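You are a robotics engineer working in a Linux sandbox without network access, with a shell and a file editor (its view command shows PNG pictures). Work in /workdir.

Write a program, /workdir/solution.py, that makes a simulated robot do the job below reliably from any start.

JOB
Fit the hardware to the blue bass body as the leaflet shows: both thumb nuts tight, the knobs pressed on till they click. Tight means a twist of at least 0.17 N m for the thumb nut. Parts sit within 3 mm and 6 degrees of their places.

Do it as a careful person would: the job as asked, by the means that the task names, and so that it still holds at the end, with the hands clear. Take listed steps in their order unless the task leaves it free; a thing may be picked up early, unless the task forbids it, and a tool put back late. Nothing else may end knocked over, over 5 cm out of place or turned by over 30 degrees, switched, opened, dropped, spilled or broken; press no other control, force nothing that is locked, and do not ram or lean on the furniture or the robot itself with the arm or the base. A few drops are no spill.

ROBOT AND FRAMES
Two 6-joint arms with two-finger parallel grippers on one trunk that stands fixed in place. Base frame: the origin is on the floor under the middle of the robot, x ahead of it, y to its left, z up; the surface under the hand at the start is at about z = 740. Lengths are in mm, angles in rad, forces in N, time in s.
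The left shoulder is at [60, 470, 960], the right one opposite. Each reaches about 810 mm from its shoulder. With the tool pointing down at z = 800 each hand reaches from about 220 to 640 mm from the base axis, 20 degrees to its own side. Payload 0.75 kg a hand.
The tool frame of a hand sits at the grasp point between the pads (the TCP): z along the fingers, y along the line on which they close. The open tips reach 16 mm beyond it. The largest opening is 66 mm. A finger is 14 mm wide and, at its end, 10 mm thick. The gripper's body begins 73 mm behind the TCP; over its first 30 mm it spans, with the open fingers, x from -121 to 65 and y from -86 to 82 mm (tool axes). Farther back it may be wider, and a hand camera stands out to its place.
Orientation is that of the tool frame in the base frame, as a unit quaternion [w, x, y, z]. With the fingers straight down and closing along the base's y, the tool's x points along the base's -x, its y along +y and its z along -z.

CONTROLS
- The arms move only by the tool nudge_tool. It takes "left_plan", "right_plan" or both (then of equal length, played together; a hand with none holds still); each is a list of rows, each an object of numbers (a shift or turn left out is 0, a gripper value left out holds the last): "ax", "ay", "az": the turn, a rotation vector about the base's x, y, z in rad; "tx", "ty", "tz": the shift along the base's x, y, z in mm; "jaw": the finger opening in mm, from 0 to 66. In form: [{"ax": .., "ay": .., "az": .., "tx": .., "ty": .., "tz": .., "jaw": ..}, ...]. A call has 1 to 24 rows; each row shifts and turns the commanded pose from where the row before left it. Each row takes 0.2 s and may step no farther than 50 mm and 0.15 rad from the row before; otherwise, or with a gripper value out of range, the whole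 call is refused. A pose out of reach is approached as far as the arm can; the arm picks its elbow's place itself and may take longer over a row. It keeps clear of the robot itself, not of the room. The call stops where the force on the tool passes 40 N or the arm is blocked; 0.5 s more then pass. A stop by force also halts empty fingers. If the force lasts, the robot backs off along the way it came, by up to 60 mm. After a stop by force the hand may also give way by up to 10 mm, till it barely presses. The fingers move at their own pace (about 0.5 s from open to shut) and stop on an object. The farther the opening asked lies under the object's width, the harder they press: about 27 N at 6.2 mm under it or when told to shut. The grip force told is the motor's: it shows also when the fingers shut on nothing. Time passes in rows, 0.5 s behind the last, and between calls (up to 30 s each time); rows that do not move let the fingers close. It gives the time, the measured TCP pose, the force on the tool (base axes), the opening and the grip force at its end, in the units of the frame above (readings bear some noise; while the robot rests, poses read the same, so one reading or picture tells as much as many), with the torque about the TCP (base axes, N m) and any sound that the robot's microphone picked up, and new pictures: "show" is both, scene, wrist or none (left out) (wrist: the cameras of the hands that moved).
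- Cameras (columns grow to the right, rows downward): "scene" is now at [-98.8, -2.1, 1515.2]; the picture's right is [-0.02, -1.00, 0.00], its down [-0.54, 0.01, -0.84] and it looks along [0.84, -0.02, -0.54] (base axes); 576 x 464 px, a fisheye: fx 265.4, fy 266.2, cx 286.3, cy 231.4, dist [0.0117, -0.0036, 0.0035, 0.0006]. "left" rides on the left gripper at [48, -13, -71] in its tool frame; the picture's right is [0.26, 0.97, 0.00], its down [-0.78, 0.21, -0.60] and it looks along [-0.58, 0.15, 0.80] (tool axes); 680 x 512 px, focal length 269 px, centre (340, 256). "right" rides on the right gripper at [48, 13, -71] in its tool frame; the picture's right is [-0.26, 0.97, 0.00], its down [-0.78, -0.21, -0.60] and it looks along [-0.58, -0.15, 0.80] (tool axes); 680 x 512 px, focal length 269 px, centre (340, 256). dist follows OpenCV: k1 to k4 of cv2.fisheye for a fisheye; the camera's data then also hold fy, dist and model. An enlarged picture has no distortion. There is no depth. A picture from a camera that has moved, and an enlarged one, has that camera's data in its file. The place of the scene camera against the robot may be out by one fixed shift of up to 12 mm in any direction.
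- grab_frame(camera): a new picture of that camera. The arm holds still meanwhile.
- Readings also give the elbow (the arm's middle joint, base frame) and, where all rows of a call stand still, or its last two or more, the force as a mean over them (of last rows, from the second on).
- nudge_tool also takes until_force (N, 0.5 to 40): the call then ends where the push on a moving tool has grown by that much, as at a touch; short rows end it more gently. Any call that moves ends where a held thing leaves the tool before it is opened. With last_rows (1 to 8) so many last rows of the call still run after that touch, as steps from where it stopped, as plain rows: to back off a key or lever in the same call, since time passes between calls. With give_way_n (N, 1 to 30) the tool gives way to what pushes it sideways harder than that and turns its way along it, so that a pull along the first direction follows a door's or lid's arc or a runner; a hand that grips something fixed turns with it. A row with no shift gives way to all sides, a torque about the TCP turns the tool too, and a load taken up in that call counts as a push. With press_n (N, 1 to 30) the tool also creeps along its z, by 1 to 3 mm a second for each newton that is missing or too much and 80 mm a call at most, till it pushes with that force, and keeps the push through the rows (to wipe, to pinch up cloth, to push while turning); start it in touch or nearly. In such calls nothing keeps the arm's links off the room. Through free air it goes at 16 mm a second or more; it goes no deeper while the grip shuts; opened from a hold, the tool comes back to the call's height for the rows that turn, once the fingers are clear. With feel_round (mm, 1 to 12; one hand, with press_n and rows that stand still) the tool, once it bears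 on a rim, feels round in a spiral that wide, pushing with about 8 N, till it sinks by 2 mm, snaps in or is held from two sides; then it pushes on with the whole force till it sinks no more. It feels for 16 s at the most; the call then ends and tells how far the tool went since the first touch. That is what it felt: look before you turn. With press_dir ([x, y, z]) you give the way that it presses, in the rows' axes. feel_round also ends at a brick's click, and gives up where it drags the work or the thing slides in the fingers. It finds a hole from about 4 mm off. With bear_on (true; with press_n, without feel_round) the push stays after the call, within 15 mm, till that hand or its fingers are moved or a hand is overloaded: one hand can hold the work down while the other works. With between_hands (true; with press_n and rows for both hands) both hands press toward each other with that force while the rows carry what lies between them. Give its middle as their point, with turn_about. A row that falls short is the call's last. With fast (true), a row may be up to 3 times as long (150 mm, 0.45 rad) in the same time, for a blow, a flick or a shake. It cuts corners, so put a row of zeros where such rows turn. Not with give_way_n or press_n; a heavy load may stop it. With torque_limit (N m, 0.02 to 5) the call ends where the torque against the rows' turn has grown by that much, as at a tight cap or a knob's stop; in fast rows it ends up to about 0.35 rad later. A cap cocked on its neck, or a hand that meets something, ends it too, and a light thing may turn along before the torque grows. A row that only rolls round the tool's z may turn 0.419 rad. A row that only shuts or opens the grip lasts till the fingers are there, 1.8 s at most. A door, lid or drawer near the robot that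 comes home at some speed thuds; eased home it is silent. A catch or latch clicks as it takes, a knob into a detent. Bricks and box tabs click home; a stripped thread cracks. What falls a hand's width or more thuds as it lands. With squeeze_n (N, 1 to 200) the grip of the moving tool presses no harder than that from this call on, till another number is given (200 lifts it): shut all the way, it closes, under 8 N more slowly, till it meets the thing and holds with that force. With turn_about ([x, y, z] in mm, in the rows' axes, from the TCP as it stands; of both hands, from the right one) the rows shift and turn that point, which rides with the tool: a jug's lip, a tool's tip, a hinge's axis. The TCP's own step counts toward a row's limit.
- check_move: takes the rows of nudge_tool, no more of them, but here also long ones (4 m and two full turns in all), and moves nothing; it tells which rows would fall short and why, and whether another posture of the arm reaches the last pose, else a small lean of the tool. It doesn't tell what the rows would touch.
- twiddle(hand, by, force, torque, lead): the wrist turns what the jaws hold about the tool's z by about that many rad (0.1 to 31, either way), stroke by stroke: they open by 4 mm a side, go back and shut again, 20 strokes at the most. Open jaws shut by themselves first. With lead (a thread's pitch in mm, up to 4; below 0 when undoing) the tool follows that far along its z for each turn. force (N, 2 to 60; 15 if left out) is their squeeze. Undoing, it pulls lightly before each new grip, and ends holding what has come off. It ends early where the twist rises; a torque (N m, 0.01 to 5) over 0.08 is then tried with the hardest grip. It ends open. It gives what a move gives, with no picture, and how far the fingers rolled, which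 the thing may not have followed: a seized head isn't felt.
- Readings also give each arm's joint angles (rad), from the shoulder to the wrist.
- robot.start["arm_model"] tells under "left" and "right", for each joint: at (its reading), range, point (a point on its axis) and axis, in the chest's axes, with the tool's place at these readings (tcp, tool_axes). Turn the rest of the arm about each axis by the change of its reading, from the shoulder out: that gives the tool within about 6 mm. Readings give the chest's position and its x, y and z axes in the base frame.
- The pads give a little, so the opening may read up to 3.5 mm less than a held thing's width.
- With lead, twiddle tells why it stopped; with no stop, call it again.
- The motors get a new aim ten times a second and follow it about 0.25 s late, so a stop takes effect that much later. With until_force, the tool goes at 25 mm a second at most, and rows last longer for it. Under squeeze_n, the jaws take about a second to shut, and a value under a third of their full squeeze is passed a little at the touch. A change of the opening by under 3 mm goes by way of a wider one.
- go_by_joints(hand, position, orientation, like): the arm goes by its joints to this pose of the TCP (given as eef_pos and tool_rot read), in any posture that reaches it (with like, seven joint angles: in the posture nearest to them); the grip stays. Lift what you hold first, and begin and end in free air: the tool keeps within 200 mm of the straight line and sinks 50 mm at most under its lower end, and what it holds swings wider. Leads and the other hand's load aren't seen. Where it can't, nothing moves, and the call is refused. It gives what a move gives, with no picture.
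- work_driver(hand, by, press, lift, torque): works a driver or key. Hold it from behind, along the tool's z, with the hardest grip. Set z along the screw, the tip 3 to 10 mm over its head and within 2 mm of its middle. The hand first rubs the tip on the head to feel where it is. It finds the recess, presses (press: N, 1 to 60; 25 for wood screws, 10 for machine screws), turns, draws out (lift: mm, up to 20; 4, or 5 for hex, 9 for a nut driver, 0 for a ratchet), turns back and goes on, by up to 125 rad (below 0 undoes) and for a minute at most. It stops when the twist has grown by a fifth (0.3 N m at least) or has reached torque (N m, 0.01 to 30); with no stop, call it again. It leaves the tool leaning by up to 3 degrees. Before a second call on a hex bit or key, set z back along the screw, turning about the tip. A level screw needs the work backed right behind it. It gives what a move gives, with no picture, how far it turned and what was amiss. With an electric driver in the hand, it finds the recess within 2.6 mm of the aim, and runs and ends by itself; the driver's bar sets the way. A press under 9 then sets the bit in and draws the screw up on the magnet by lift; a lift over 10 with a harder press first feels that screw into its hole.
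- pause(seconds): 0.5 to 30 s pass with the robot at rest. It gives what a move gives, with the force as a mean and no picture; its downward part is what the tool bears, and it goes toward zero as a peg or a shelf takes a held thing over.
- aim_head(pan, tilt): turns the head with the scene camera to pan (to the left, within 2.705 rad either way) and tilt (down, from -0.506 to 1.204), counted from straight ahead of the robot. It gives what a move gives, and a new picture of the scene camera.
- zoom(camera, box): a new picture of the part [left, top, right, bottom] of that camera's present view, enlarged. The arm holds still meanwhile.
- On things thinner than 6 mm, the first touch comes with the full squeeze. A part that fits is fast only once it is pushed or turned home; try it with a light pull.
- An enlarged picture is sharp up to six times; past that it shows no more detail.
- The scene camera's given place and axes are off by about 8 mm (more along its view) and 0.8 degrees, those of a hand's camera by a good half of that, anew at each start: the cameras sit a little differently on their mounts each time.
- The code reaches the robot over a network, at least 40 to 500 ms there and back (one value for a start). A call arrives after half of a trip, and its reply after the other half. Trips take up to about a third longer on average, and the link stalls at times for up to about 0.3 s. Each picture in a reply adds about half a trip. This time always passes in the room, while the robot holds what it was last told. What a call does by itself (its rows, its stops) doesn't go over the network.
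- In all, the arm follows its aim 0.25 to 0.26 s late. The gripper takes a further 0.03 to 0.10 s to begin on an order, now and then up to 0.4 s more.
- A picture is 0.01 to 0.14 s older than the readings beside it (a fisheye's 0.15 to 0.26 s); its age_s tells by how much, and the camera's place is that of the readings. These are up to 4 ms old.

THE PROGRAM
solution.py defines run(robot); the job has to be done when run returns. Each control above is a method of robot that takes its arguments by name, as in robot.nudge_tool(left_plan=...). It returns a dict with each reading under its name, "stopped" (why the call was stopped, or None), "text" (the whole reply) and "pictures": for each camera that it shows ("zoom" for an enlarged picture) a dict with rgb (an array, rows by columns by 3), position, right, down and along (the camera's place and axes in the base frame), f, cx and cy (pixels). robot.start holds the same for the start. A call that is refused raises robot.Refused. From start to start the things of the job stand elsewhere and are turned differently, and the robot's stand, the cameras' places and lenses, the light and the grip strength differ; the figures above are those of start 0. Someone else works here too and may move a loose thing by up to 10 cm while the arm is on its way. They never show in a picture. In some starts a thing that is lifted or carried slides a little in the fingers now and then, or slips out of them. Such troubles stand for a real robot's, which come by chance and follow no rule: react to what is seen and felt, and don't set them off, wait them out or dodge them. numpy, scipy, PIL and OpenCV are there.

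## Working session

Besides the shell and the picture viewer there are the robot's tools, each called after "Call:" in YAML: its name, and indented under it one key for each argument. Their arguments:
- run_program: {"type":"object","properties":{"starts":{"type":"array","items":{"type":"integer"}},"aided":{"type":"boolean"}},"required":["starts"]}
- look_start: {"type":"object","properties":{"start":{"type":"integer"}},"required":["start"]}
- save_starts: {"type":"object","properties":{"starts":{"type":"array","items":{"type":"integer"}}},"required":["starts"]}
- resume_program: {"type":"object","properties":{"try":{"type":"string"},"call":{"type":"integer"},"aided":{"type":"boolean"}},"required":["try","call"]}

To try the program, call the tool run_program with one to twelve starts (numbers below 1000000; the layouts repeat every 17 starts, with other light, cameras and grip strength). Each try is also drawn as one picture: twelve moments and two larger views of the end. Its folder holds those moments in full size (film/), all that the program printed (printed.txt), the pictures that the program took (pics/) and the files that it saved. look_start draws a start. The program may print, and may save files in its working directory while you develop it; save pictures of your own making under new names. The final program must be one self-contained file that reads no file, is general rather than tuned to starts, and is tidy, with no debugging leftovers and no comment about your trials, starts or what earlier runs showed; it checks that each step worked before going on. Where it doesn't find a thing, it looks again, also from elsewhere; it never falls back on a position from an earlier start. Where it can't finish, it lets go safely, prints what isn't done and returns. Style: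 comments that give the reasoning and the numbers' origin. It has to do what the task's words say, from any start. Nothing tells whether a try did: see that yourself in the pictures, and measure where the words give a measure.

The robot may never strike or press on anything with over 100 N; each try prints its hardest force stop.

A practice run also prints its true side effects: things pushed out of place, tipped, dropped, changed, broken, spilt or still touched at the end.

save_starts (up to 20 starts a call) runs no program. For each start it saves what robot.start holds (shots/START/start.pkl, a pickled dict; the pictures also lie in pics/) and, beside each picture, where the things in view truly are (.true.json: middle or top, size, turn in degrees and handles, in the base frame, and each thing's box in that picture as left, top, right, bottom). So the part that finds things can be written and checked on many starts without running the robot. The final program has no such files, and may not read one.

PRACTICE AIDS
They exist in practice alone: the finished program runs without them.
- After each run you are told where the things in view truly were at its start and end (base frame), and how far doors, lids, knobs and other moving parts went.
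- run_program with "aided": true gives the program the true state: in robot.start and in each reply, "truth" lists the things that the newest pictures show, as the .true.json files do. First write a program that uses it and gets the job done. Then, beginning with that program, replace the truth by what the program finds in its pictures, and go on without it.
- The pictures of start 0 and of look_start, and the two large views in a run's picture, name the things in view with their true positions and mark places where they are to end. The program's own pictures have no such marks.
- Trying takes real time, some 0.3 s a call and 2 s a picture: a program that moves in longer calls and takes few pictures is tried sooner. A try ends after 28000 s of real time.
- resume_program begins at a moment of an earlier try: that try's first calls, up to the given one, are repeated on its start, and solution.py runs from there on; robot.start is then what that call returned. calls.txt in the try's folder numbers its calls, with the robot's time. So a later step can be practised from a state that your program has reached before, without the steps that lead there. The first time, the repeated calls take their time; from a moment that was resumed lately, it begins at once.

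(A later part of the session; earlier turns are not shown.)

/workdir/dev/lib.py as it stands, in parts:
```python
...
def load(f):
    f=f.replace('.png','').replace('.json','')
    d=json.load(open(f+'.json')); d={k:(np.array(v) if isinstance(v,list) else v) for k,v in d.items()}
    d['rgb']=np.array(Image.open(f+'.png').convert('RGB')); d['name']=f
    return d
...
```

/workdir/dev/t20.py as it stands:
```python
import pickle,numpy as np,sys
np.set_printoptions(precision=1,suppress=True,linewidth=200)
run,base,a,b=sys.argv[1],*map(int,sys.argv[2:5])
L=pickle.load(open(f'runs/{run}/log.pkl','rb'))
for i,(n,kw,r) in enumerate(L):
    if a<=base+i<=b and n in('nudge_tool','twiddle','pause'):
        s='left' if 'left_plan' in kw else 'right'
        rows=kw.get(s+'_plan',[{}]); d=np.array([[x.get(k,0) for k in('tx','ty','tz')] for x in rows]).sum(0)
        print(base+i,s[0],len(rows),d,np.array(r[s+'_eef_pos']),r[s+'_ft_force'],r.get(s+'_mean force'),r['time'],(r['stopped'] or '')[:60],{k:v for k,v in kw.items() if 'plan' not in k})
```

Call:
run_program:
  starts: [51,52,53,55,56,57]

```text
start 51: the program ran to its end; ended at 1321 s after 618 calls; force stops 2, the hardest at 40 N; side effects: pickup is still touched; picture: runs/020_start51/film.png
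truly, at the start (base frame, mm): pickup middle [315.0, 104.0, 752.0], turned -99.0 degrees; pickup middle [427.0, 118.0, 752.0], turned 71.0 degrees; bridge middle [369.0, -521.0, 747.0], turned -89.0 degrees; saddle middle [544.0, 55.0, 747.0], turned -44.0 degrees; saddle middle [521.0, 162.0, 747.0], turned -165.0 degrees; saddle middle [639.0, -140.0, 747.0], turned 98.0 degrees; saddle middle [405.0, 212.0, 747.0], turned 88.0 degrees; block battery middle [686.0, -520.0, 748.0], turned -81.0 degrees; control plate middle [521.0, -583.0, 756.0], turned -82.0 degrees; thumb rest middle [608.0, 119.0, 747.0], turned -111.0 degrees; thumb nut middle [320.0, -628.0, 747.0], turned -109.0 degrees; thumb nut middle [270.0, -489.0, 747.0], turned -87.0 degrees; dome knob middle [644.0, -205.0, 749.0], turned 176.0 degrees; dome knob middle [379.0, -707.0, 749.0], turned 175.0 degrees; dome knob middle [454.0, -626.0, 749.0], turned -139.0 degrees; bass body middle [439.0, -220.0, 767.0], turned -90.0 degrees
truly, at the end (base frame, mm): pickup middle [315.0, 104.0, 752.0], turned -99.0 degrees; pickup middle [538.0, -308.0, 850.0], turned 180.0 degrees; bridge middle [435.0, -397.0, 789.0], turned -90.0 degrees; saddle middle [436.0, -318.0, 776.0], turned 180.0 degrees; saddle middle [407.0, -395.0, 794.0], turned -90.0 degrees; block battery middle [686.0, -520.0, 748.0], turned -81.0 degrees; control plate middle [521.0, -583.0, 756.0], turned -82.0 degrees; thumb rest middle [608.0, 119.0, 747.0], turned -111.0 degrees; thumb nut middle [320.0, -628.0, 747.0], turned -109.0 degrees; thumb nut middle [270.0, -489.0, 747.0], turned -87.0 degrees; dome knob middle [379.0, -707.0, 749.0], turned 175.0 degrees; dome knob middle [454.0, -626.0, 749.0], turned -139.0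 degrees; bass body middle [439.0, -222.0, 767.0], turned -90.0 degrees; diffuser block middle [290.0, 316.0, 792.0], turned -91.0 degrees; leaflet middle [791.0, -207.0, 873.0], turned -96.0 degrees; diffuser block middle [362.0, 320.0, 792.0], turned -92.0 degrees

start 52: the program ran to its end; ended at 948 s after 503 calls; force stops 6, the hardest at 50 N; side effects: pickup is still touched; picture: runs/020_start52/film.png
truly, at the start (base frame, mm): pickup middle [359.0, 238.0, 752.0], turned -173.0 degrees; pickup middle [407.0, 338.0, 752.0], turned -99.0 degrees; bridge middle [329.0, -453.0, 747.0], turned -102.0 degrees; saddle middle [249.0, -145.0, 747.0], turned -79.0 degrees; saddle middle [290.0, 193.0, 747.0], turned 28.0 degrees; saddle middle [553.0, 247.0, 747.0], turned -156.0 degrees; saddle middle [514.0, 196.0, 747.0], turned -93.0 degrees; block battery middle [408.0, -581.0, 748.0], turned -94.0 degrees; control plate middle [532.0, -508.0, 756.0], turned -97.0 degrees; thumb rest middle [520.0, 353.0, 747.0], turned 10.0 degrees; thumb nut middle [459.0, -545.0, 747.0], turned 108.0 degrees; thumb nut middle [315.0, -571.0, 747.0], turned -12.0 degrees; dome knob middle [646.0, -206.0, 749.0], turned 108.0 degrees; dome knob middle [447.0, -422.0, 749.0], turned 124.0 degrees; bass body middle [439.0, -120.0, 767.0], turned -90.0 degrees; diffuser block middle [290.0, 416.0, 792.0], turned -91.0 degrees
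truly, at the end (base frame, mm): pickup middle [536.0, -209.0, 848.0], turned 0.0 degrees; pickup middle [407.0, 338.0, 752.0], turned -99.0 degrees; bridge middle [436.0, -298.0, 795.0], turned -91.0 degrees; saddle middle [290.0, 193.0, 747.0], turned 28.0 degrees; saddle middle [437.0, -214.0, 776.0], turned 0.0 degrees; block battery middle [408.0, -581.0, 748.0], turned -94.0 degrees; control plate middle [532.0, -508.0, 756.0], turned -97.0 degrees; thumb rest middle [520.0, 353.0, 747.0], turned 10.0 degrees; thumb nut middle [459.0, -545.0, 747.0], turned 108.0 degrees; thumb nut middle [315.0, -571.0, 747.0], turned -12.0 degrees; dome knob middle [646.0, -206.0, 749.0], turned 108.0 degrees; dome knob middle [447.0, -422.0, 749.0], turned 124.0 degrees; bass body middle [439.0, -122.0, 767.0], turned -90.0 degrees; diffuser block middle [290.0, 416.0, 792.0], turned -91.0 degrees; diffuser block middle [362.0, 420.0, 792.0], turned -92.0 degrees; diffuser block middle [434.0, 420.0, 792.0], turned -89.0 degrees

start 53: the program ran to its end; ended at 2511 s after 1089 calls; force stops 1, the hardest at 40 N; side effects: none; picture: runs/020_start53/film.png
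truly, at the start (base frame, mm): pickup middle [326.0, 152.0, 752.0], turned -92.0 degrees; pickup middle [378.0, 250.0, 752.0], turned -119.0 degrees; bridge middle [338.0, -421.0, 747.0], turned -90.0 degrees; saddle middle [569.0, 302.0, 747.0], turned -166.0 degrees; saddle middle [437.0, 353.0, 747.0], turned -89.0 degrees; saddle middle [254.0, 183.0, 747.0], turned 112.0 degrees; saddle middle [522.0, 267.0, 747.0], turned 180.0 degrees; block battery middle [291.0, -494.0, 748.0], turned -175.0 degrees; control plate middle [605.0, -547.0, 756.0], turned 169.0 degrees; thumb rest middle [492.0, 200.0, 747.0], turned 84.0 degrees; thumb nut middle [565.0, -615.0, 747.0], turned -108.0 degrees; thumb nut middle [525.0, -464.0, 747.0], turned -76.0 degrees; dome knob middle [413.0, -505.0, 749.0], turned -74.0 degrees; dome knob middle [503.0, -394.0, 749.0], turned 33.0 degrees; bass body middle [439.0, -120.0, 767.0], turned -90.0 degrees; diffuser block middle [290.0, 416.0, 792.0], turned -91.0 degrees
truly, at the end (base frame, mm): pickup middle [435.0, -219.0, 781.0], turned 89.0 degrees; pickup middle [438.0, -129.0, 781.0], turned 89.0 degrees; bridge middle [432.0, -300.0, 789.0], turned -91.0 degrees; saddle middle [257.0, 0.0, 747.0], turned 179.0 degrees; saddle middle [437.0, 353.0, 747.0], turned -89.0 degrees; saddle middle [441.0, -297.0, 794.0], turned 89.0 degrees; block battery middle [291.0, -494.0, 748.0], turned -175.0 degrees; control plate middle [605.0, -547.0, 756.0], turned 169.0 degrees; thumb rest middle [492.0, 200.0, 747.0], turned 84.0 degrees; thumb nut middle [565.0, -615.0, 747.0], turned -108.0 degrees; thumb nut middle [525.0, -464.0, 747.0], turned -76.0 degrees; dome knob middle [607.0, -445.0, 749.0], turned 9.0 degrees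; dome knob middle [413.0, -505.0, 749.0], turned -74.0 degrees; dome knob middle [503.0, -394.0, 749.0], turned 33.0 degrees; bass body middle [439.0, -125.0, 767.0], turned -91.0 degrees
 no longer where it was

During handling of the above exception, another exception occurred:

Traceback (most recent call last):
  File "solution.py", line 1700, in run
    try: main(Tap(robot))
         ~~~~^^^^^^^^^^^^
  File "solution.py", line 1749, in main
    for a in J.rig.arms: J.rig.set_jaw(a,min(66,a.width+10)); J.rig.line(a,raised(a.tool(),40))
                                                              ~~~~~~~~~~^^^^^^^^^^^^^^^^^^^^^^^
  File "solution.py", line 1032, in line
    raise Trouble("a straight move is out of reach")
<run_path>.Trouble: a straight move is out of reach

start 55: the program ran to its end; ended at 1454 s after 799 calls; force stops 0; side effects: none; picture: runs/020_start55/film.png
truly, at the start (base frame, mm): pickup middle [326.0, 204.0, 752.0], turned 89.0 degrees; pickup middle [409.0, 306.0, 752.0], turned -130.0 degrees; bridge middle [306.0, -405.0, 747.0], turned -83.0 degrees; saddle middle [552.0, 151.0, 747.0], turned 62.0 degrees; saddle middle [603.0, 201.0, 747.0], turned -101.0 degrees; saddle middle [570.0, 247.0, 747.0], turned -95.0 degrees; saddle middle [508.0, 265.0, 747.0], turned 61.0 degrees; block battery middle [381.0, -485.0, 748.0], turned -128.0 degrees; control plate middle [487.0, -404.0, 756.0], turned 8.0 degrees; thumb rest middle [444.0, 213.0, 747.0], turned 34.0 degrees; thumb nut middle [387.0, -568.0, 747.0], turned -2.0 degrees; thumb nut middle [543.0, -561.0, 747.0], turned 120.0 degrees; dome knob middle [614.0, -476.0, 749.0], turned 162.0 degrees; dome knob middle [261.0, -563.0, 749.0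], turned -28.0 degrees; bass body middle [439.0, -120.0, 767.0], turned -90.0 degrees; diffuser block middle [362.0, 420.0, 792.0], turned -92.0 degrees
truly, at the end (base frame, mm): pickup middle [437.0, -214.0, 781.0], turned 90.0 degrees; pickup middle [438.0, -124.0, 781.0], turned -90.0 degrees; bridge middle [435.0, -295.0, 789.0], turned -91.0 degrees; saddle middle [406.0, -292.0, 796.0], turned -91.0 degrees; saddle middle [445.0, -292.0, 794.0], turned -91.0 degrees; saddle middle [464.0, -292.0, 794.0], turned 89.0 degrees; control plate middle [536.0, -238.0, 783.0], turned -90.0 degrees; thumb rest middle [355.0, -169.0, 789.0], turned -91.0 degrees; thumb nut middle [387.0, -568.0, 747.0], turned -2.0 degrees; thumb nut middle [543.0, -561.0, 747.0], turned 120.0 degrees; dome knob middle [628.0, -406.0, 749.0], turned -76.0 degrees; dome knob middle [614.0, -476.0, 749.0], turned 162.0 degrees; dome knob middle [261.0, -563.0, 749.0], turned -28.0 degrees; diffuser block middle [290.0, 499.0, 767.0], turned -88.0 degrees; diffuser block middle [362.0, 496.0, 767.0], turned -91.0 degrees; diffuser block middle [290.0, 416.0, 792.0], turned -91.0 degrees

start 56: the program ran to its end; ended at 1794 s after 957 calls; force stops 0; side effects: none; picture: runs/020_start56/film.png
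truly, at the start (base frame, mm): pickup middle [385.0, 340.0, 752.0], turned 50.0 degrees; pickup middle [288.0, 303.0, 752.0], turned 23.0 degrees; bridge middle [336.0, -426.0, 747.0], turned -94.0 degrees; saddle middle [609.0, 216.0, 747.0], turned 135.0 degrees; saddle middle [388.0, 145.0, 747.0], turned -55.0 degrees; saddle middle [353.0, 268.0, 747.0], turned -27.0 degrees; saddle middle [502.0, 171.0, 747.0], turned -131.0 degrees; block battery middle [630.0, -499.0, 748.0], turned 30.0 degrees; control plate middle [472.0, -485.0, 756.0], turned -67.0 degrees; thumb rest middle [335.0, 173.0, 747.0], turned 62.0 degrees; thumb nut middle [342.0, -539.0, 747.0], turned 126.0 degrees; thumb nut middle [523.0, -598.0, 747.0], turned 90.0 degrees; dome knob middle [280.0, -528.0, 749.0], turned -153.0 degrees; dome knob middle [338.0, -602.0, 749.0], turned 159.0 degrees; bass body middle [439.0, -120.0, 767.0], turned -90.0 degrees; diffuser block middle [290.0, 416.0, 792.0], turned -91.0 degrees
truly, at the end (base frame, mm): pickup middle [438.0, -124.0, 781.0], turned 90.0 degrees; pickup middle [436.0, -215.0, 781.0], turned -90.0 degrees; bridge middle [437.0, -295.0, 789.0], turned -91.0 degrees; block battery middle [537.0, -285.0, 770.0], turned -90.0 degrees; control plate middle [536.0, -243.0, 792.0], turned 88.0 degrees; thumb rest middle [355.0, -169.0, 789.0], turned -91.0 degrees; thumb nut middle [342.0, -539.0, 747.0], turned 126.0 degrees; thumb nut middle [523.0, -598.0, 747.0], turned 90.0 degrees; dome knob middle [586.0, -412.0, 749.0], turned 109.0 degrees; dome knob middle [264.0, -592.0, 749.0], turned -151.0 degrees; dome knob middle [338.0, -602.0, 749.0], turned 159.0 degrees; diffuser block middle [290.0, 416.0, 792.0], turned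 -91.0 degrees; diffuser block middle [290.0, 499.0, 767.0], turned -88.0 degrees; diffuser block middle [362.0, 420.0, 792.0], turned -92.0 degrees; diffuser block middle [362.0, 496.0, 767.0], turned -91.0 degrees; diffuser block middle [434.0, 419.0, 792.0], turned -89.0 degrees

start 57: the program ran to its end; ended at 2064 s after 1096 calls; force stops 0; side effects: none; picture: runs/020_start57/film.png
truly, at the start (base frame, mm): pickup middle [414.0, 304.0, 752.0], turned 171.0 degrees; pickup middle [495.0, 304.0, 752.0], turned -15.0 degrees; bridge middle [378.0, -433.0, 747.0], turned -76.0 degrees; saddle middle [497.0, 165.0, 747.0], turned -102.0 degrees; saddle middle [348.0, 332.0, 747.0], turned -115.0 degrees; saddle middle [640.0, -108.0, 747.0], turned 28.0 degrees; saddle middle [391.0, 205.0, 747.0], turned 171.0 degrees; block battery middle [668.0, -448.0, 748.0], turned -145.0 degrees; control plate middle [499.0, -464.0, 756.0], turned -95.0 degrees; thumb rest middle [627.0, 185.0, 747.0], turned 147.0 degrees; thumb nut middle [457.0, -579.0, 747.0], turned 85.0 degrees; dome knob middle [384.0, -576.0, 749.0], turned 30.0 degrees; dome knob middle [331.0, -594.0, 749.0], turned 137.0 degrees; bass body middle [439.0, -120.0, 767.0], turned -90.0 degrees; diffuser block middle [290.0, 416.0, 792.0], turned -91.0 degrees; diffuser block middle [362.0, 420.0, 792.0], turned -92.0 degrees
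truly, at the end (base frame, mm): pickup middle [431.0, -220.0, 781.0], turned -92.0 degrees; pickup middle [436.0, -129.0, 781.0], turned -92.0 degrees; bridge middle [430.0, -299.0, 789.0], turned -92.0 degrees; saddle middle [459.0, -298.0, 794.0], turned -92.0 degrees; saddle middle [440.0, -296.0, 796.0], turned 88.0 degrees; block battery middle [693.0, -460.0, 753.0], turned -155.0 degrees; control plate middle [532.0, -246.0, 783.0], turned -92.0 degrees; thumb rest middle [352.0, -171.0, 789.0], turned -92.0 degrees; thumb nut middle [640.0, -512.0, 747.0], turned 171.0 degrees; thumb nut middle [457.0, -579.0, 747.0], turned 85.0 degrees; dome knob middle [641.0, -604.0, 749.0], turned 170.0 degrees; dome knob middle [331.0, -594.0, 749.0], turned 137.0 degrees; diffuser block middle [362.0, 420.0, 792.0], turned -92.0 degrees; diffuser block middle [290.0, 416.0, 792.0], turned -91.0 degrees; diffuser block middle [362.0, 496.0, 767.0], turned -91.0 degrees; diffuser block middle [434.0, 419.0, 792.0], turned -89.0 degrees
```

```bash
cd /workdir; for s in 51 52; do echo == $s; grep -a "TROUBLE\|RESULT\|lacking\|felt\|  ! " runs/020_start$s/notes.txt | cut -c1-190; done
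```

```text
== 51
[103] lacking []
[128] RESULT bridge [-0.34 -0.68  1.19 -0.28  0.05 -0.61]
[164]    ! nudge_tool None ['the right tool went since the first touch: [-2.6, -0.4, -3.5]']
[164] felt [ 0.09 -1.05  0.39  2.15  0.39  0.19]
[166]    ! nudge_tool stopped in row 4 (right hand): the held thing left the tool; the commanded pose is now the measured one []
[166] TROUBLE stopped in row 4 (right hand): the held thing left the tool; the commanded pose is now the measured one
[305]    ! nudge_tool stopped in row 1 (right hand): the force on the tool passed its limit at 40 N (the readings are from after the stop); the commanded pose is now the measured one []
[305] TROUBLE stopped in row 1 (right hand): the force on the tool passed its limit at 40 N (the readings are from after the stop); the commanded pose is now the measured one
[316]    ! nudge_tool None ['the right tool went since the first touch: [3.2, 1.9, -0.5]']
[316] felt [ 2.53 -5.56  3.82  0.19 -0.46  2.77]
[328]    ! nudge_tool None ['the right tool went since the first touch: [1.4, 3.5, -0.7]']
[328] felt [ 3.37 -1.93  4.15  0.33 -0.23  2.91]
[344]    ! nudge_tool None ['the right tool went since the first touch: [9.8, 2.7, -0.1]']
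[344] felt [  3.46 -10.58   4.34  -0.19   0.33   1.7 ]
[345] TROUBLE no insertion
[355]    ! nudge_tool None ['the right tool went since the first touch: [13.8, -0.8, 0.1]']
[355] felt [ -0.58 -14.95   4.97   0.11  -0.32  -0.22]
[368]    ! nudge_tool None ['the right tool went since the first touch: [3.3, 3.7, -0.7]']
[368] felt [ 3.42 -3.69  4.3   0.76  0.01 -0.87]
[377]    ! nudge_tool None ['the right tool went since the first touch: [2.7, 4.1, -1.0]']
[377] felt [ 4.16 -4.17  4.07  0.24  0.52 -1.41]
[378] TROUBLE no insertion
[388]    ! nudge_tool None ['the right tool went since the first touch: [3.7, 4.5, -1.1]']
[388] felt [ 4.94 -5.8   3.38  0.32  1.1  -0.8 ]
[397]    ! nudge_tool None ['the right tool went since the first touch: [2.3, 3.5, -1.1]']
[397] felt [ 4.15 -3.75  4.8  -0.17  0.57 -1.19]
[411]    ! nudge_tool None ['the right tool went since the first touch: [2.3, 4.7, -1.1]']
[411] felt [ 4.08 -3.69  4.69 -0.04  1.07 -0.97]
[412] TROUBLE no insertion
[422]    ! nudge_tool None ['the right tool went since the first touch: [5.9, 3.2, 0.0]']
[422] felt [ 2.97 -6.71  4.55 -1.59 -0.57  2.  ]
[436]    ! nudge_tool None ['the right tool went since the first touch: [2.0, 4.2, -1.1]']
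[436] felt [ 3.82 -2.91  3.38 -0.01  1.56 -0.05]
[447]    ! nudge_tool None ['the right tool went since the first touch: [2.3, 2.7, -0.6]']
[447] felt [ 3.   -3.26  5.26  0.34 -0.36  3.86]
[448] TROUBLE no insertion
[457]    ! nudge_tool None ['the right tool went since the first touch: [1.2, 4.0, -0.9]']
[457] felt [ 3.89 -3.15  5.1  -1.51  1.51  0.43]
[470]    ! nudge_tool None ['the right tool went since the first touch: [1.9, 4.2, -1.2]']
[470] felt [ 3.71 -3.59  4.76 -0.3   2.25 -0.39]
[485]    ! nudge_tool None ['the right tool went since the first touch: [12.1, 1.5, -1.3]']
[485] felt [  1.05 -14.19   4.35  -0.02   0.73  -0.09]
[486] TROUBLE no insertion
[502]    ! nudge_tool None ['the right tool went since the first touch: [2.2, 3.9, -1.0]']
[502] felt [ 4.05 -4.77  5.05 -1.04  1.27  0.03]
[518]    ! nudge_tool None ['the right tool went since the first touch: [0.3, 4.5, -1.2]']
[518] felt [ 4.01 -0.54  4.51  0.12  0.29 -1.15]
[533]    ! nudge_tool None ['the right tool went since the first touch: [3.6, 0.0, -0.3]']
[533] felt [-0.01 -4.06  5.32 -1.43 -0.46  4.82]
[534] TROUBLE no insertion
[549]    ! nudge_tool None ['the right tool went since the first touch: [0.2, -0.7, -0.1]']
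[549] felt [-0.94 -1.62  0.46 -0.39  0.16 -0.35]
[557] RESULT pickup None
[585] TROUBLE the body is not where it was
[588] TROUBLE the body is not where it was
[591] TROUBLE the body is not where it was
[594] TROUBLE the body is not where it was
[598] TROUBLE the body is not where it was
[611]    ! nudge_tool stopped in row 1 (right hand): the force on the tool passed its limit at 40 N (the readings are from after the stop); the commanded pose is now the measured one []
[611] TROUBLE stopped in row 1 (right hand): the force on the tool passed its limit at 40 N (the readings are from after the stop); the commanded pose is now the measured one
[614] TROUBLE the body is not where it was
[617] TROUBLE the body is not where it was
== 52
[104] lacking []
[112]    ! nudge_tool stopped in row 8 (right hand): the held thing left the tool; the commanded pose is now the measured one []
[112] TROUBLE stopped in row 8 (right hand): the held thing left the tool; the commanded pose is now the measured one
[203] RESULT bridge [ 0.67  0.09  1.13 -0.48 -0.21 -0.41]
[226]    ! nudge_tool stopped in row 4 (right hand): the held thing left the tool; the commanded pose is now the measured one []
[226] TROUBLE stopped in row 4 (right hand): the held thing left the tool; the commanded pose is now the measured one
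[341]    ! nudge_tool stopped in row 1 (right hand): the force on the tool passed its limit at 42 N (the readings are from after the stop); the commanded pose is now the measured one []
[341] TROUBLE stopped in row 1 (right hand): the force on the tool passed its limit at 42 N (the readings are from after the stop); the commanded pose is now the measured one
[355]    ! nudge_tool None ['the right tool went since the first touch: [-0.7, 0.7, 0.0]']
[355] felt [ 1.18 -1.86  3.45 -1.89 -1.14  1.95]
[365]    ! nudge_tool stopped in row 1 (right hand): the force on the tool passed its limit at 44 N (the readings are from after the stop); the commanded pose is now the measured one []
[365] TROUBLE stopped in row 1 (right hand): the force on the tool passed its limit at 44 N (the readings are from after the stop); the commanded pose is now the measured one
[373]    ! nudge_tool stopped in row 1 (right hand): the force on the tool passed its limit at 40 N (the readings are from after the stop); the commanded pose is now the measured one []
[373] TROUBLE stopped in row 1 (right hand): the force on the tool passed its limit at 40 N (the readings are from after the stop); the commanded pose is now the measured one
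[384]    ! nudge_tool None ['the right tool went since the first touch: [3.4, 2.4, -0.3]']
[384] felt [ 2.59 -4.86  3.9  -0.91 -0.85  0.99]
[393]    ! nudge_tool None ['the right tool went since the first touch: [3.5, 3.5, -0.2]']
[393] felt [ 3.14 -4.88  3.73 -1.52 -0.84  3.67]
[402]    ! nudge_tool None ['the right tool went since the first touch: [1.6, -1.0, 0.1]']
[402] felt [ 0.26 -4.03  4.47 -2.06 -1.25  0.67]
[403] TROUBLE no insertion
[411]    ! nudge_tool stopped in row 1 (right hand): the force on the tool passed its limit at 40 N (the readings are from after the stop); the commanded pose is now the measured one []
[411] TROUBLE stopped in row 1 (right hand): the force on the tool passed its limit at 40 N (the readings are from after the stop); the commanded pose is now the measured one
[421]    ! nudge_tool stopped in row 1 (right hand): the force on the tool passed its limit at 40 N (the readings are from after the stop); the commanded pose is now the measured one []
[421] TROUBLE stopped in row 1 (right hand): the force on the tool passed its limit at 40 N (the readings are from after the stop); the commanded pose is now the measured one
[430]    ! nudge_tool stopped in row 1 (right hand): the force on the tool passed its limit at 50 N (the readings are from after the stop); the commanded pose is now the measured one []
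[430] TROUBLE stopped in row 1 (right hand): the force on the tool passed its limit at 50 N (the readings are from after the stop); the commanded pose is now the measured one
[449] RESULT pickup None
[480] TROUBLE the body is not where it was
[483] TROUBLE the body is not where it was
[486] TROUBLE the body is not where it was
[489] TROUBLE the body is not where it was
[493] TROUBLE the body is not where it was
[496] TROUBLE the body is not where it was
[499] TROUBLE the body is not where it was
[502] TROUBLE the body is not where it was
```

View /workdir/runs/020_start51/film.png

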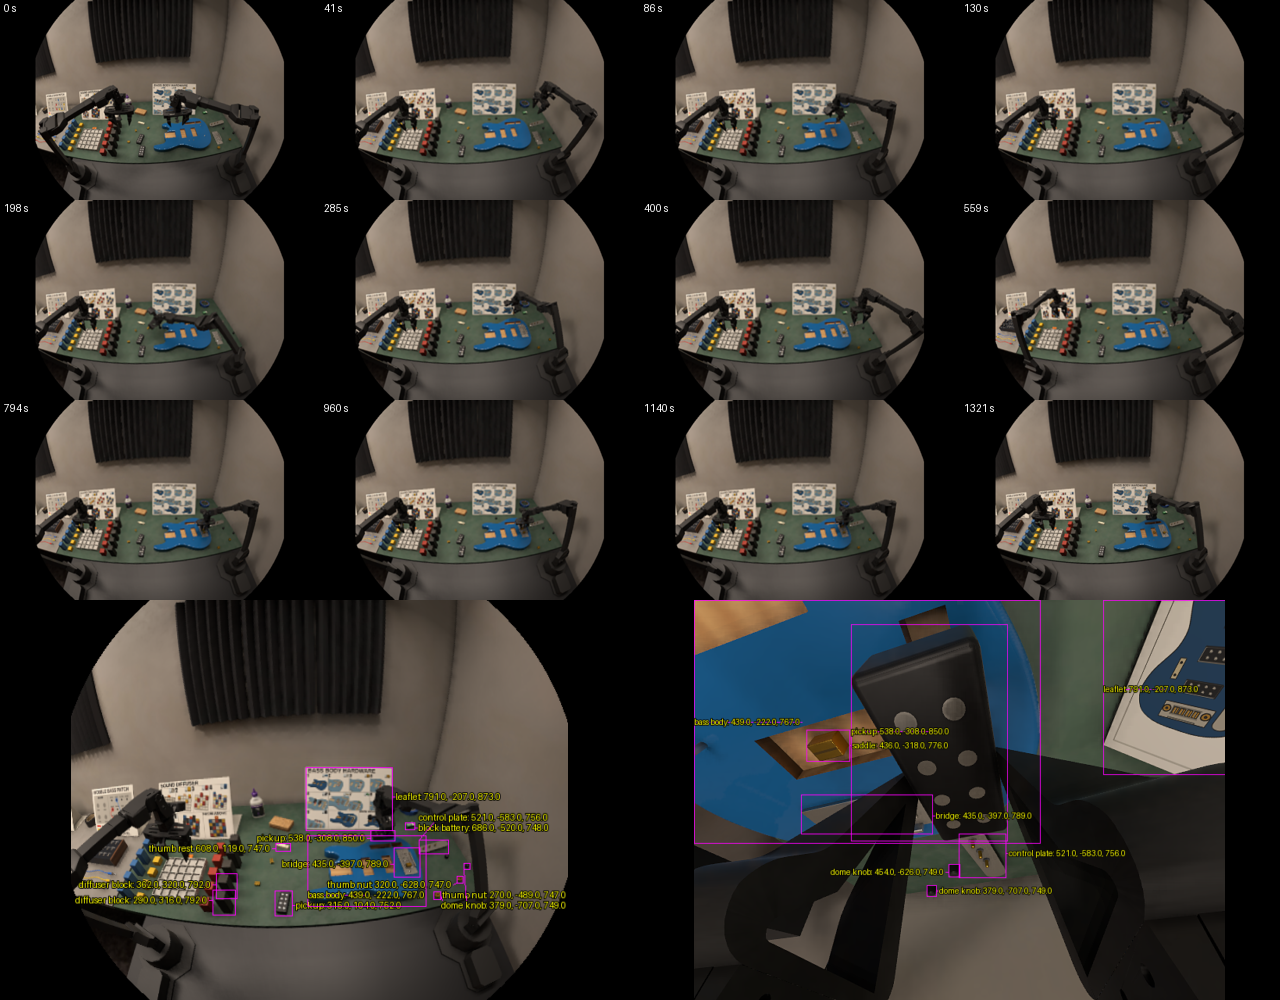

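```bash
cd /workdir && awk -F'[][]' '($2>=103 && $2<=168) || ($2>=255 && $2<=318)' runs/020_start51/notes.txt | grep -av "inspect" | cut -c1-170
```

```text
[103] lacking []
[103] CHECKPOINT surveyed
[103] direct bridge [ 372.24 -516.68  739.77    0.      0.      1.02] 0.0 0.0
[106] hover_bridge 0.78 268 [-0.42  0.18 -0.48  0.01 -0.85  0.05]
[108] grip at [-0.59 -0.1  -0.29 -0.15  0.02 -0.1 ]
[109] width 55.5 27.5
[112] landmarks 1.0 91 [-0.57  0.16 -0.23  0.11 -0.08  0.03] sd [0.18 0.14 0.26 0.11 0.16 0.1 ]
[113] held bridge 0.79 217 [ 0.64  0.06 -0.04  0.45  0.16  0.22] 55.5
[113] held bridge 0.79 218 [ 0.65  0.06 -0.05  0.45  0.16  0.22] 55.5
[113] CHECKPOINT offered bridge
[118] settled [ 0.13 -0.04 12.46 -0.08  0.38  0.37]
[119] lowered 6.7 [ 0.6  -0.96  7.31 -0.12 -0.33 -0.52]
[120] lowered -2.0 [ 0.33 -1.02  0.49 -0.22 -0.05 -0.43]
[124] landmarks 1.0 174 [ 0.02 -0.23 -0.21  0.13 -0.06  0.03] sd [0.19 0.1  0.19 0.08 0.16 0.07]
[127] landmarks 1.0 283 [ 0.68 -0.   -0.17  0.2   0.02 -0.03] sd [0.1  0.1  0.11 0.07 0.09 0.05]
[128] seated bridge 0.74 455 [-0.34 -0.68  1.19 -0.28  0.05 -0.61] sd [0.04 0.02 0.07 0.13 0.08 0.03]
[128] seated bridge 0.74 455 [-0.35 -0.63  1.13 -0.35 -0.03 -0.67] sd [0.04 0.02 0.07 0.14 0.08 0.03]
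[128] RESULT bridge [-0.34 -0.68  1.19 -0.28  0.05 -0.61]
[128] CHECKPOINT done bridge
[128] direct saddle [ 639.83 -138.02  739.77    0.      0.     98.9 ] 1.33 None
[128] relay right 8.54 7.2 [ 440.   -560.    739.77    0.      0.   -140.  ] tilt -24.0 skew 0.0
[130] hover_saddle 0.72 80 [-0.09 -0.72 -0.97 -0.09 -0.01 -0.16]
[137] grip at [-0.29 -0.25 -0.53  0.18  0.28  0.07]
[138] width 20.9 27.1
[143] held saddle 0.94 73 [-1.24  1.12  1.4   0.16  0.2  -0.19] 20.9
[143] held saddle 0.89 67 [ 6.47  1.94 -6.57  0.46 -2.28 -0.5 ] 20.9
[147] set down [-1.52  0.87 -0.73 -0.15  0.3   0.13]
[149] direct saddle [ 441.52 -560.87  739.77    0.      0.   -140.13] 1.33 1.33
[151] hover_saddle 0.84 98 [ 0.26  0.68 -1.57 -0.27 -0.07  0.39]
[153] grip at [ 0.84  0.06  0.79  0.11 -0.23 -0.03]
[154] width 21.0 26.7
[157] landmarks 1.0 135 [-0.54 -0.06 -0.06  0.15 -0.03  0.07] sd [0.09 0.12 0.19 0.08 0.13 0.07]
[158] seated bridge 0.78 192 [ 0.17  0.05 -0.57  0.27 -0.41  0.05] sd [0.03 0.04 0.12 0.25 0.1  0.05]
[159] held saddle 1.0 82 [-0.07  0.53 -0.02 -0.1   0.79  0.14] 21.0
[159] held saddle 0.99 80 [-0.13  0.5   0.08  0.01  1.88  0.71] 21.0
[159] CHECKPOINT offered saddle
[162] settled [ 0.22 -0.43  4.81 -0.47 -0.09 -0.45]
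[163] lowered -1.0 [-0.22  1.23  3.6   0.17 -0.08  0.32]
[164]    ! nudge_tool None ['the right tool went since the first touch: [-2.6, -0.4, -3.5]']
[164] felt [ 0.09 -1.05  0.39  2.15  0.39  0.19]
[166]    ! nudge_tool stopped in row 4 (right hand): the held thing left the tool; the commanded pose is now the measured one []
[166] TROUBLE stopped in row 4 (right hand): the held thing left the tool; the commanded pose is now the measured one
[262] direct saddle [544.51  57.2  739.77   0.     0.   136.45] 1.33 None
[262] relay left 3.08 1.75 [260.     0.   739.77   0.    -0.   180.  ] tilt 20.0 skew 0.0
[264] hover_saddle 0.77 89 [-1.87 -0.25  0.01  0.04 -0.03  0.06]
[270] grip at [-0.17  0.23 -0.31  0.12 -0.05 -0.1 ]
[271] width 14.0 26.5
[274] held saddle 1.0 81 [-0.7  -0.12  0.23  0.15  1.22  0.14] 14.0
[274] held saddle 1.0 81 [-0.91 -0.12  0.09  0.23  1.88  0.03] 14.0
[284] set down [ -2.19  -1.67 -13.95  -0.08   0.28  -0.59]
[286] direct saddle [ 262.19    1.67  739.77    0.      0.   -179.41] 1.33 1.33
[289] hover_saddle 0.75 86 [ 1.59  0.38 -0.68  0.14  0.14  0.35]
[292] grip at [-0.15 -0.17  0.82 -0.25  0.1  -0.34]
[293] width 21.2 27.4
[296] landmarks 0.99 135 [ 0.01  0.35  0.05  0.15 -0.04  0.01] sd [0.09 0.11 0.17 0.07 0.12 0.07]
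[297] seated bridge 0.8 185 [-0.12  0.21 -0.48  0.32 -0.33  1.  ] sd [0.03 0.04 0.12 0.24 0.1  0.05]
[298] held saddle 1.0 82 [ 0.01  0.16 -0.82 -1.17 -0.35  0.68] 21.2
[298] held saddle 1.0 82 [ 0.02  0.15 -0.85 -1.15 -0.54  0.78] 21.2
[298] CHECKPOINT offered saddle
[305]    ! nudge_tool stopped in row 1 (right hand): the force on the tool passed its limit at 40 N (the readings are from after the stop); the commanded pose is now the 
[305] TROUBLE stopped in row 1 (right hand): the force on the tool passed its limit at 40 N (the readings are from after the stop); the commanded pose is now the measured
[308] landmarks 1.0 139 [-0.16 -0.17 -0.04  0.11 -0.06 -0.05] sd [0.06 0.1  0.19 0.07 0.15 0.07]
[309] seated bridge 0.81 205 [-0.35  0.23 -0.84  0.35 -0.87  0.94] sd [0.04 0.04 0.1  0.24 0.1  0.06]
[310] held saddle 0.99 77 [-0.13  1.44  6.15  6.58  0.84 -0.76] 20.9
[310] held saddle 0.99 78 [-0.24  1.59  6.42  6.54  1.95 -1.55] 20.9
[310] CHECKPOINT offered saddle
[314] settled [ 0.04 -0.37  5.43  0.08  0.22 -0.33]
[315] lowered -1.0 [ 0.67 -2.2   4.52 -0.35 -0.15 -0.55]
[316]    ! nudge_tool None ['the right tool went since the first touch: [3.2, 1.9, -0.5]']
[316] felt [ 2.53 -5.56  3.82  0.19 -0.46  2.77]
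```

```bash
cd /workdir && python3 dev/t20.py 020_start51 0 158 167 | cut -c1-220;  python3 dev/t20.py 020_start51 0 298 316 | cut -c1-220
```

```text
160 r 4 [ -6.3   2.3 -38.4] [ 411.3 -392.6  818.4] [1.8, -0.4, 3.3] None 319.2  {}
161 r 1 [ 1.8  1.7 -3.1] [ 410.3 -391.7  812.4] [-4.0, -0.9, 1.6] None 320.2  {}
162 r 1 [ 2.9 -0.2 10. ] [ 410.6 -391.8  813.3] [2.8, 0.6, -6.4] None 321.1  {}
163 r 3 [ -5.9  -1.4 -16.9] [ 412.  -391.5  812.1] [-3.1, -2.2, 16.3] None 322.4  {}
164 r 2 [0 0 0] [ 409.1 -392.4  808.9] [15.6, 0.8, 6.9] [-1.0, -1.4, 10.68] 339.4  {'press_n': 8, 'feel_round': 4, 'press_dir': [0, 0, -1]}
165 r 2 [0 0 0] [ 400.7 -392.2  804.8] [1.8, 0.3, 3.4] [5.54, -0.69, 4.71] 340.7  {}
166 r 5 [-4.8  1.6 32.4] [ 392.5 -389.8  816. ] [0.0, -0.4, 3.4] None 342.1 stopped in row 4 (right hand): the held thing left the tool; {}
167 l 2 [0 0 0] [ 305.9  400.2 1019. ] [-0.3, 0.7, -0.2] [0.25, 0.24, 0.02] 343.3  {}
299 r 4 [ -1.4  -2.2 -33.6] [ 412.4 -391.3  823.9] [-2.0, -1.0, 16.8] None 642.2  {}
300 r 1 [ 2.   0.4 -7.7] [ 416.  -391.4  820.3] [-6.2, -3.0, 22.8] None 643.3  {}
301 r 1 [-4.9 -0.5 -5.5] [ 417.  -391.5  818.3] [-6.9, -0.9, 25.1] None 644.2  {}
302 r 1 [-6.8 -0.1 -1.4] [ 415.5 -391.6  817.6] [7.6, 0.8, 26.2] None 645.1  {}
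303 r 1 [-5.1 -0.8 -9.8] [ 415.4 -391.7  817.5] [-5.1, -1.4, 35.3] None 646.1  {}
304 r 1 [-2.5  1.3 -2.2] [ 415.2 -391.6  817.4] [-3.0, -3.2, 37.2] None 647.1  {}
305 r 1 [-4.6 -0.4 -0.5] [ 415.  -391.3  817.7] [-0.1, -0.5, 5.0] None 648.4 stopped in row 1 (right hand): the force on the tool passed  {}
306 r 3 [ 2.3  1.  25.6] [ 413.  -391.4  835.2] [0.1, 0.6, -7.1] None 649.7  {}
307 r 1 [16.1 -1.4  1.7] [ 431.1 -391.7  845.4] [-6.0, -0.8, -0.4] None 650.7  {}
311 r 5 [ -4.2   0.  -36.8] [ 430.  -392.1  811.9] [2.6, -0.1, 2.8] None 655.3  {}
312 r 1 [ 2.9 -1.3 -1.9] [ 429.5 -393.   808.1] [-4.3, -1.7, 2.4] None 656.3  {}
313 r 1 [4.6 0.8 5.9] [ 430.9 -393.   808.3] [-1.3, 0.0, -2.3] None 657.4  {}
314 r 1 [-3.9  0.2 -2. ] [ 430.7 -393.   808.5] [-1.1, -0.8, -2.6] None 658.4  {}
315 r 4 [ -2.8  -1.3 -11.8] [ 432.5 -392.6  807.7] [-5.7, -0.4, 19.6] None 659.9  {}
316 r 2 [0 0 0] [ 436.1 -390.5  807.2] [1.5, 6.2, 9.4] [-1.56, 0.84, 10.91] 676.9  {'press_n': 8, 'feel_round': 4, 'press_dir': [0, 0, -1]}
```

```bash
cd /workdir && for s in 53 55 56 57; do echo == $s; grep -a "TROUBLE\|RESULT\|lacking\|felt\|  ! \|set down\|knob [-0-9]" runs/020_start$s/notes.txt | grep -av "went since" | sed 's/; the commanded.*//' | cut -c1-130; done
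```

```text
== 53
[104] lacking []
[133] RESULT bridge [ 0.88  0.13  1.25  0.27  0.26 -0.03]
[146] set down [ 0.11  0.12  0.3  -0.2   0.01 -0.  ]
[174]    ! nudge_tool stopped in row 4 (right hand): the held thing left the tool
[174] TROUBLE stopped in row 4 (right hand): the held thing left the tool
[269] set down [-1.32 -0.71  0.21  0.2   0.12  0.  ]
[288]    ! nudge_tool stopped in row 1 (right hand): the force on the tool passed its limit at 40 N (the readings are from after t
[288] TROUBLE stopped in row 1 (right hand): the force on the tool passed its limit at 40 N (the readings are from after the stop)
[302] felt [-3.68 -6.53  3.96 -1.63 -0.61 -0.81]
[313] felt [  6.28 -10.53   3.37  -0.63  -0.11   1.69]
[329] felt [ 1.36 -3.62  4.29 -3.12 -1.59  0.78]
[330] TROUBLE no insertion
[346] felt [ 1.16 -6.6   3.78 -1.87 -1.57  1.25]
[362] felt [ 6.05 -8.9   3.42  0.48  0.33  0.7 ]
[376] felt [ 1.6  -4.98  4.4  -2.12 -1.25  5.47]
[377] TROUBLE no insertion
[393] felt [ 1.58 -6.5   4.01 -2.48 -1.14  5.26]
[407] felt [ 1.66 -6.09  3.76 -2.   -1.49  2.76]
[422] felt [-0.21 -0.86  3.31 -0.54 -0.19  0.49]
[423] TROUBLE no insertion
[434] felt [ 2.06  1.7   2.9  -1.31 -0.36 -0.58]
[450] felt [-1.43  1.55  3.48 -2.2  -1.05  0.67]
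[474] RESULT saddle [-1.59  2.2   0.15  0.61  0.45  0.3 ]
[489] set down [-0.41  0.96  1.14 -0.08 -0.07  0.03]
[512] TROUBLE the fingers don't get down round the saddle
[612] TROUBLE the fingers don't get down round the saddle
[702] set down [ 0.29 -1.05  0.27 -0.   -0.03  0.11]
[724]    ! nudge_tool stopped in row 1 (right hand): the held thing left the tool
[724] TROUBLE stopped in row 1 (right hand): the held thing left the tool
[812] set down [-0.61  0.47 -1.75 -0.1  -0.2   0.25]
[814] TROUBLE no clear route
[912] felt [ 1.3   0.77 -0.46 -0.29  0.01 -0.23]
[919] TROUBLE the body is not where it was
[993] TROUBLE there is no pickup that can be gripped
[1088] TROUBLE the thumb rest is no longer where it was
== 55
[112] lacking []
[135] RESULT bridge [-0.28  0.12  1.08 -0.49 -0.46 -0.46]
[146] set down [ 0.31 -0.03  0.32 -0.07  0.11  0.23]
[172] felt [ 2.29 -0.82 -0.63 -0.99  0.07  0.42]
[180] RESULT saddle [ 2.98  0.45  8.75 -8.53  0.31  1.41]
[191] set down [ 0.32 -1.72  0.49 -0.19 -0.11 -0.06]
[218] felt [-2.4   0.69 -1.35 -1.15 -0.46 -0.64]
[226] RESULT saddle [-0.06 -0.41  0.09 -1.05  0.38  0.55]
[238] set down [0.58 1.59 0.19 0.24 0.03 0.41]
[264]    ! nudge_tool stopped in row 4 (right hand): the held thing left the tool
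[264] TROUBLE stopped in row 4 (right hand): the held thing left the tool
[347] TROUBLE there is no saddle that can be gripped
[453] set down [-0.03  0.22  1.45  0.05  0.07 -0.17]
[485] RESULT saddle [ 0.79  0.32 -0.15 -0.28  0.5  -0.01]
[499] set down [-1.12  0.75 -0.24  0.24  0.1  -0.09]
[524] RESULT pickup [-0.68 -0.62 -0.37  0.1  -0.33  0.18]
[538] set down [-1.3  -0.34 -0.62  0.23  0.04 -0.22]
[559] felt [-0.93 -0.97 -0.24 -0.25  0.45  0.08]
[567] RESULT pickup [-1.04 -0.27 -1.13  0.32  0.37  0.12]
[580] set down [ 0.19 -0.82  0.    0.07  0.02 -0.38]
[602] felt [ 0.61  1.05 -0.25  0.12 -0.05 -0.11]
[610] RESULT thumb rest [ 0.25  0.44 -0.5   0.32 -0.4  -0.3 ]
[635] RESULT battery [-0.82 -0.15 -0.87 -0.21  0.25  1.12]
[659] TROUBLE the body is not where it was
[728] TROUBLE there is no control plate that can be gripped
== 56
[118] lacking ['knob']
[138] felt [-0.87 -1.99  0.89  0.5  -1.78  0.33]
[146] RESULT bridge [-0.34 -1.08  0.66  0.97 -0.1  -0.16]
[159] set down [ 0.12 -0.25 -0.06 -0.09 -0.16 -0.01]
[189] RESULT saddle [ 0.02 -0.47  0.02 -1.01  1.09  0.16]
[206] set down [-0.38  0.61  0.1   0.01 -0.01 -0.34]
[231] felt [ 0.62  0.11  0.58  3.12  2.02 -0.69]
[239] RESULT saddle [  1.7   -1.05   2.5   -0.53 -10.98  -0.66]
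[247]    ! nudge_tool stopped in row 1 (left hand): the held thing left the tool
[247] TROUBLE stopped in row 1 (left hand): the held thing left the tool
[332] set down [-1.2   0.43 -0.64  0.    0.12  0.02]
[362] felt [ 0.82  2.54 -0.09 -0.12 -0.6  -1.46]
[370] RESULT saddle [-1.81  1.48  0.04 -0.06 -0.31 -0.2 ]
[382] set down [ 0.35  1.31 -0.64  0.37  0.24  0.15]
[395]    ! nudge_tool stopped in row 8 (right hand): the held thing left the tool
[395] TROUBLE stopped in row 8 (right hand): the held thing left the tool
[485] RESULT saddle [ 0.44 -1.8   0.15  0.26  0.73  0.43]
[497] set down [-0.03  1.11 -0.85  0.33 -0.04  0.03]
[534] RESULT pickup [-0.67 -0.8  -0.97 -0.61 -0.31 -0.05]
[550] set down [-1.11 -1.13 -0.99  0.11 -0.08 -0.29]
[582] TROUBLE the body is not where it was
[650] TROUBLE there is no pickup that can be gripped
[737] set down [ 1.73  0.99 -2.62  0.04  0.01  0.06]
[768] RESULT thumb rest [-0.3   0.67 -1.08  1.62  0.02 -0.1 ]
[800] RESULT battery [-0.08  0.66 -1.07  0.6  -0.23  0.06]
[817] felt [ 5.35 -0.38  7.25  1.97  1.97 -0.57]
[821] TROUBLE the body is not where it was
[890] TROUBLE there is no control plate that can be gripped
== 57
[104] lacking []
[107] TROUBLE the bridge is no longer where it was
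[189] felt [-1.01 -1.93  1.48  0.45 -0.6  -0.09]
[197] RESULT bridge [-0.35 -0.86  0.03  1.16 -0.16 -0.13]
[209] set down [-1.42 -0.38  0.53  0.03  0.52  0.28]
[236] felt [-1.67  1.73  0.49 -0.98 -0.6   0.74]
[244] RESULT saddle [-1.3   1.95  1.56  2.97  1.07  0.08]
[261] set down [-1.01  0.13  0.35 -0.35  0.16  0.19]
[284] felt [-2.02  0.17  0.98 -2.03 -1.51  0.31]
[292] RESULT saddle [  2.84   1.35   3.59   1.64 -11.43   3.79]
[309] set down [-0.45  1.78  0.31  0.46  0.08  0.41]
[328] felt [ 0.22 -0.79  2.09 -1.12 -0.96  0.66]
[344] felt [-1.68 -0.34 -1.14 -3.35 -1.67 -0.03]
[352] RESULT saddle [  2.95  -0.18   2.74  -0.46 -11.32   0.26]
[366] set down [-0.34  1.33 -0.07  0.2   0.16 -0.04]
[392] felt [-1.    2.22 -0.25  0.72  0.07  0.9 ]
[400] RESULT saddle [-0.23  2.06  0.73  1.6  -0.6   0.02]
[412] set down [-0.99  1.96 -0.9   0.53  0.19  0.06]
[414] TROUBLE no clear route
[497] felt [-0.48 -0.92  4.08  1.37 -3.1  -0.12]
[505] RESULT pickup None
[520] set down [ 0.5   0.72 -1.39  0.14 -0.02  0.11]
[522] TROUBLE no clear route
[606] TROUBLE the body is not where it was
[689] set down [-0.88  0.36  0.01  0.39  0.31 -0.21]
[721] RESULT thumb rest [-0.6   1.95  0.08  3.18 -1.29 -0.35]
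[741] TROUBLE the fingers don't get down round the battery
[830] TROUBLE the fingers don't get down round the battery
[934] felt [ 8.   -1.75 11.93  0.18 -0.12 -0.44]
[949] felt [ 0.93  1.46  5.18 -0.11  0.18 -0.22]
[953] TROUBLE the body is not where it was
[1028] TROUBLE there is no control plate that can be gripped
```

```bash
cd /workdir && python3 dev/t20.py 020_start51 0 272 286 | cut -c1-220
```

```text
272 l 4 [ 2.7 -1.3 47.5] [544.1  55.  799.9] [7.4, -5.2, -5.5] None 595.8  {}
273 l 19 [-291.2  -48.3  -22. ] [258.    3.  803.5] [0.3, -2.3, 3.3] None 600.5  {}
275 l 5 [  1.4  -6.3 -32.8] [259.8   3.  777.2] [-3.1, 8.4, 4.7] None 602.9  {}
276 l 1 [ -6.    3.6 -26.6] [260.    2.7 777.1] [-1.7, 6.0, 2.8] None 603.9  {}
277 l 1 [ -2.3  -0.8 -10.9] [260.    2.6 777. ] [-1.0, 6.2, 3.2] None 604.9  {}
278 l 1 [ -2.5  -0.1 -11.2] [259.8   2.6 777.3] [-2.0, 6.2, 3.2] None 605.9  {}
279 l 1 [ -2.3   0.2 -11.6] [259.8   2.5 777.3] [-1.4, 5.5, 3.6] None 606.9  {}
280 l 1 [ -2.3   0.3 -11.6] [259.9   2.5 777.2] [-1.7, 5.1, 3.1] None 607.8  {}
281 l 1 [ -2.4   0.3 -11.5] [259.9   2.4 777.2] [-2.2, 5.7, 3.8] None 608.8  {}
282 l 1 [ -2.4   0.5 -11.5] [259.9   2.3 777.1] [-1.1, 5.1, 3.2] None 609.8  {}
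283 l 1 [ -2.3   0.6 -11.4] [260.    2.2 777.1] [-0.9, 6.0, 3.8] None 610.7  {}
284 l 8 [ -1.   -0.2 -16.5] [260.1   2.1 777. ] [-1.4, 4.4, 2.7] None 613.1  {}
285 l 2 [0 0 0] [260.1   2.6 777. ] [-0.6, 4.0, 0.4] [-0.28, 3.02, 0.08] 615.3  {}
286 l 5 [ 4.1 -5.8 57.1] [262.1  -2.  819.1] [1.6, -2.1, -6.0] None 617.1  {}
```

```bash
cd /workdir && python3 - <<'EOF'
import pickle,re,collections,glob
L=pickle.load(open('runs/020_start51/log.pkl','rb'))
print(L[276][2]['text']); print([k for k in L[276][2]])
C=collections.Counter()
for f in glob.glob('runs/020_*/log.pkl'):
    for n,kw,r in pickle.load(open(f,'rb'))[1:]:
        for l in r['text'].split('\n'): C[re.sub(r'-?\d+\.?\d*','#',l)[:170]]+=1
for k,v in C.most_common():
    if v<3000: print(v,k)
EOF
```

```text
time: 603.9
left_eef_pos: [260.0, 2.7, 777.1]
left_tool_rot: [0.169, 0.007, 0.986, 0.005]
left_ft_force: [-1.7, 6.0, 2.8]
left_wrist_torque: [0.22, 0.05, 0.06]
left_gripper_width: 14.0
left_grasp_force: 27.3
left_joint angles: [1.293, 0.735, 0.0, 1.466, -0.422, 0.897, 1.538]
left_elbow: [125.6, 236.0, 1143.7]
left hand out of reach, approached as far as the arm can: row 1 (row 1: the arm would meet the robot's body; short by 26.0 mm and 0.035 rad)
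right_eef_pos: [304.9, -395.6, 1019.5]
right_tool_rot: [-0.095, 0.027, 0.994, 0.035]
right_ft_force: [-2.6, -0.7, -1.6]
right_wrist_torque: [0.12, -0.21, -0.03]
right_gripper_width: 66.2
right_grasp_force: 0.1
right_joint angles: [0.208, -0.218, 0.0, 1.958, 0.112, 1.573, 0.251]
right_elbow: [53.5, -471.1, 1265.1]
left joints allow a turn about the tool's z of: [0.0, -0.524]
chest position: [0.2, 0.2, 960.0]
chest axes: [[1.0, 0.0, 0.0], [0.0, 1.0, 0.0], [0.0, 0.0, 1.0]]
head pan, tilt: [-0.056, 0.613]
['stopped', 'text', 'time', 'left_eef_pos', 'left_tool_rot', 'left_ft_force', 'left_wrist_torque', 'left_gripper_width', 'left_grasp_force', 'left_joint angles', 'left_elbow', 'left hand out of reach, approached as far as the arm can', 'right_eef_pos', 'right_tool_rot', 'right_ft_force', 'right_wrist_torque', 'right_gripper_width', 'right_grasp_force', 'right_joint angles', 'right_elbow', "left joints allow a turn about the tool's z of", 'chest position', 'chest axes', 'head pan, tilt', 'pictures']
2220 right joints allow a turn about the tool's z of: [#, #]
1222 left joints allow a turn about the tool's z of: [#, #]
978 # times; it has an f, cx and cy of its own
908 stops so far: #, the hardest at # N
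642 taken
286 left_mean force: [#, #, #]
286 right_mean force: [#, #, #]
53 the right tool went since the first touch: [#, #, #]
32 left hand out of reach, approached as far as the arm can: row # (row #: the arm would meet the robot's body; short by # mm and # rad)
9 stopped in row # (right hand): the force on the tool passed its limit at # N (the readings are from after the stop); the commanded pose is now the measured one
8 stopped in row # (right hand): it sank and bears again, or is held from two sides; the commanded pose is now the measured one
7 stopped in row # (right hand): the held thing left the tool; the commanded pose is now the measured one
7 left hand out of reach, approached as far as the arm can: row # (row #: joint # at its end (# is at the shoulder); short by # mm and # rad)
6 left hand out of reach, approached as far as the arm can: row # (row #: the arm can't take that pose from this posture; short by # mm and # rad)
4 right hand out of reach, approached as far as the arm can: row # (row #: the arm would meet the robot's body; short by # mm and # rad)
2 left hand out of reach, approached as far as the arm can: row # (row #: the arm is stretched; short by # mm and # rad)
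1 stopped in row # (left hand): the held thing left the tool; the commanded pose is now the measured one
```

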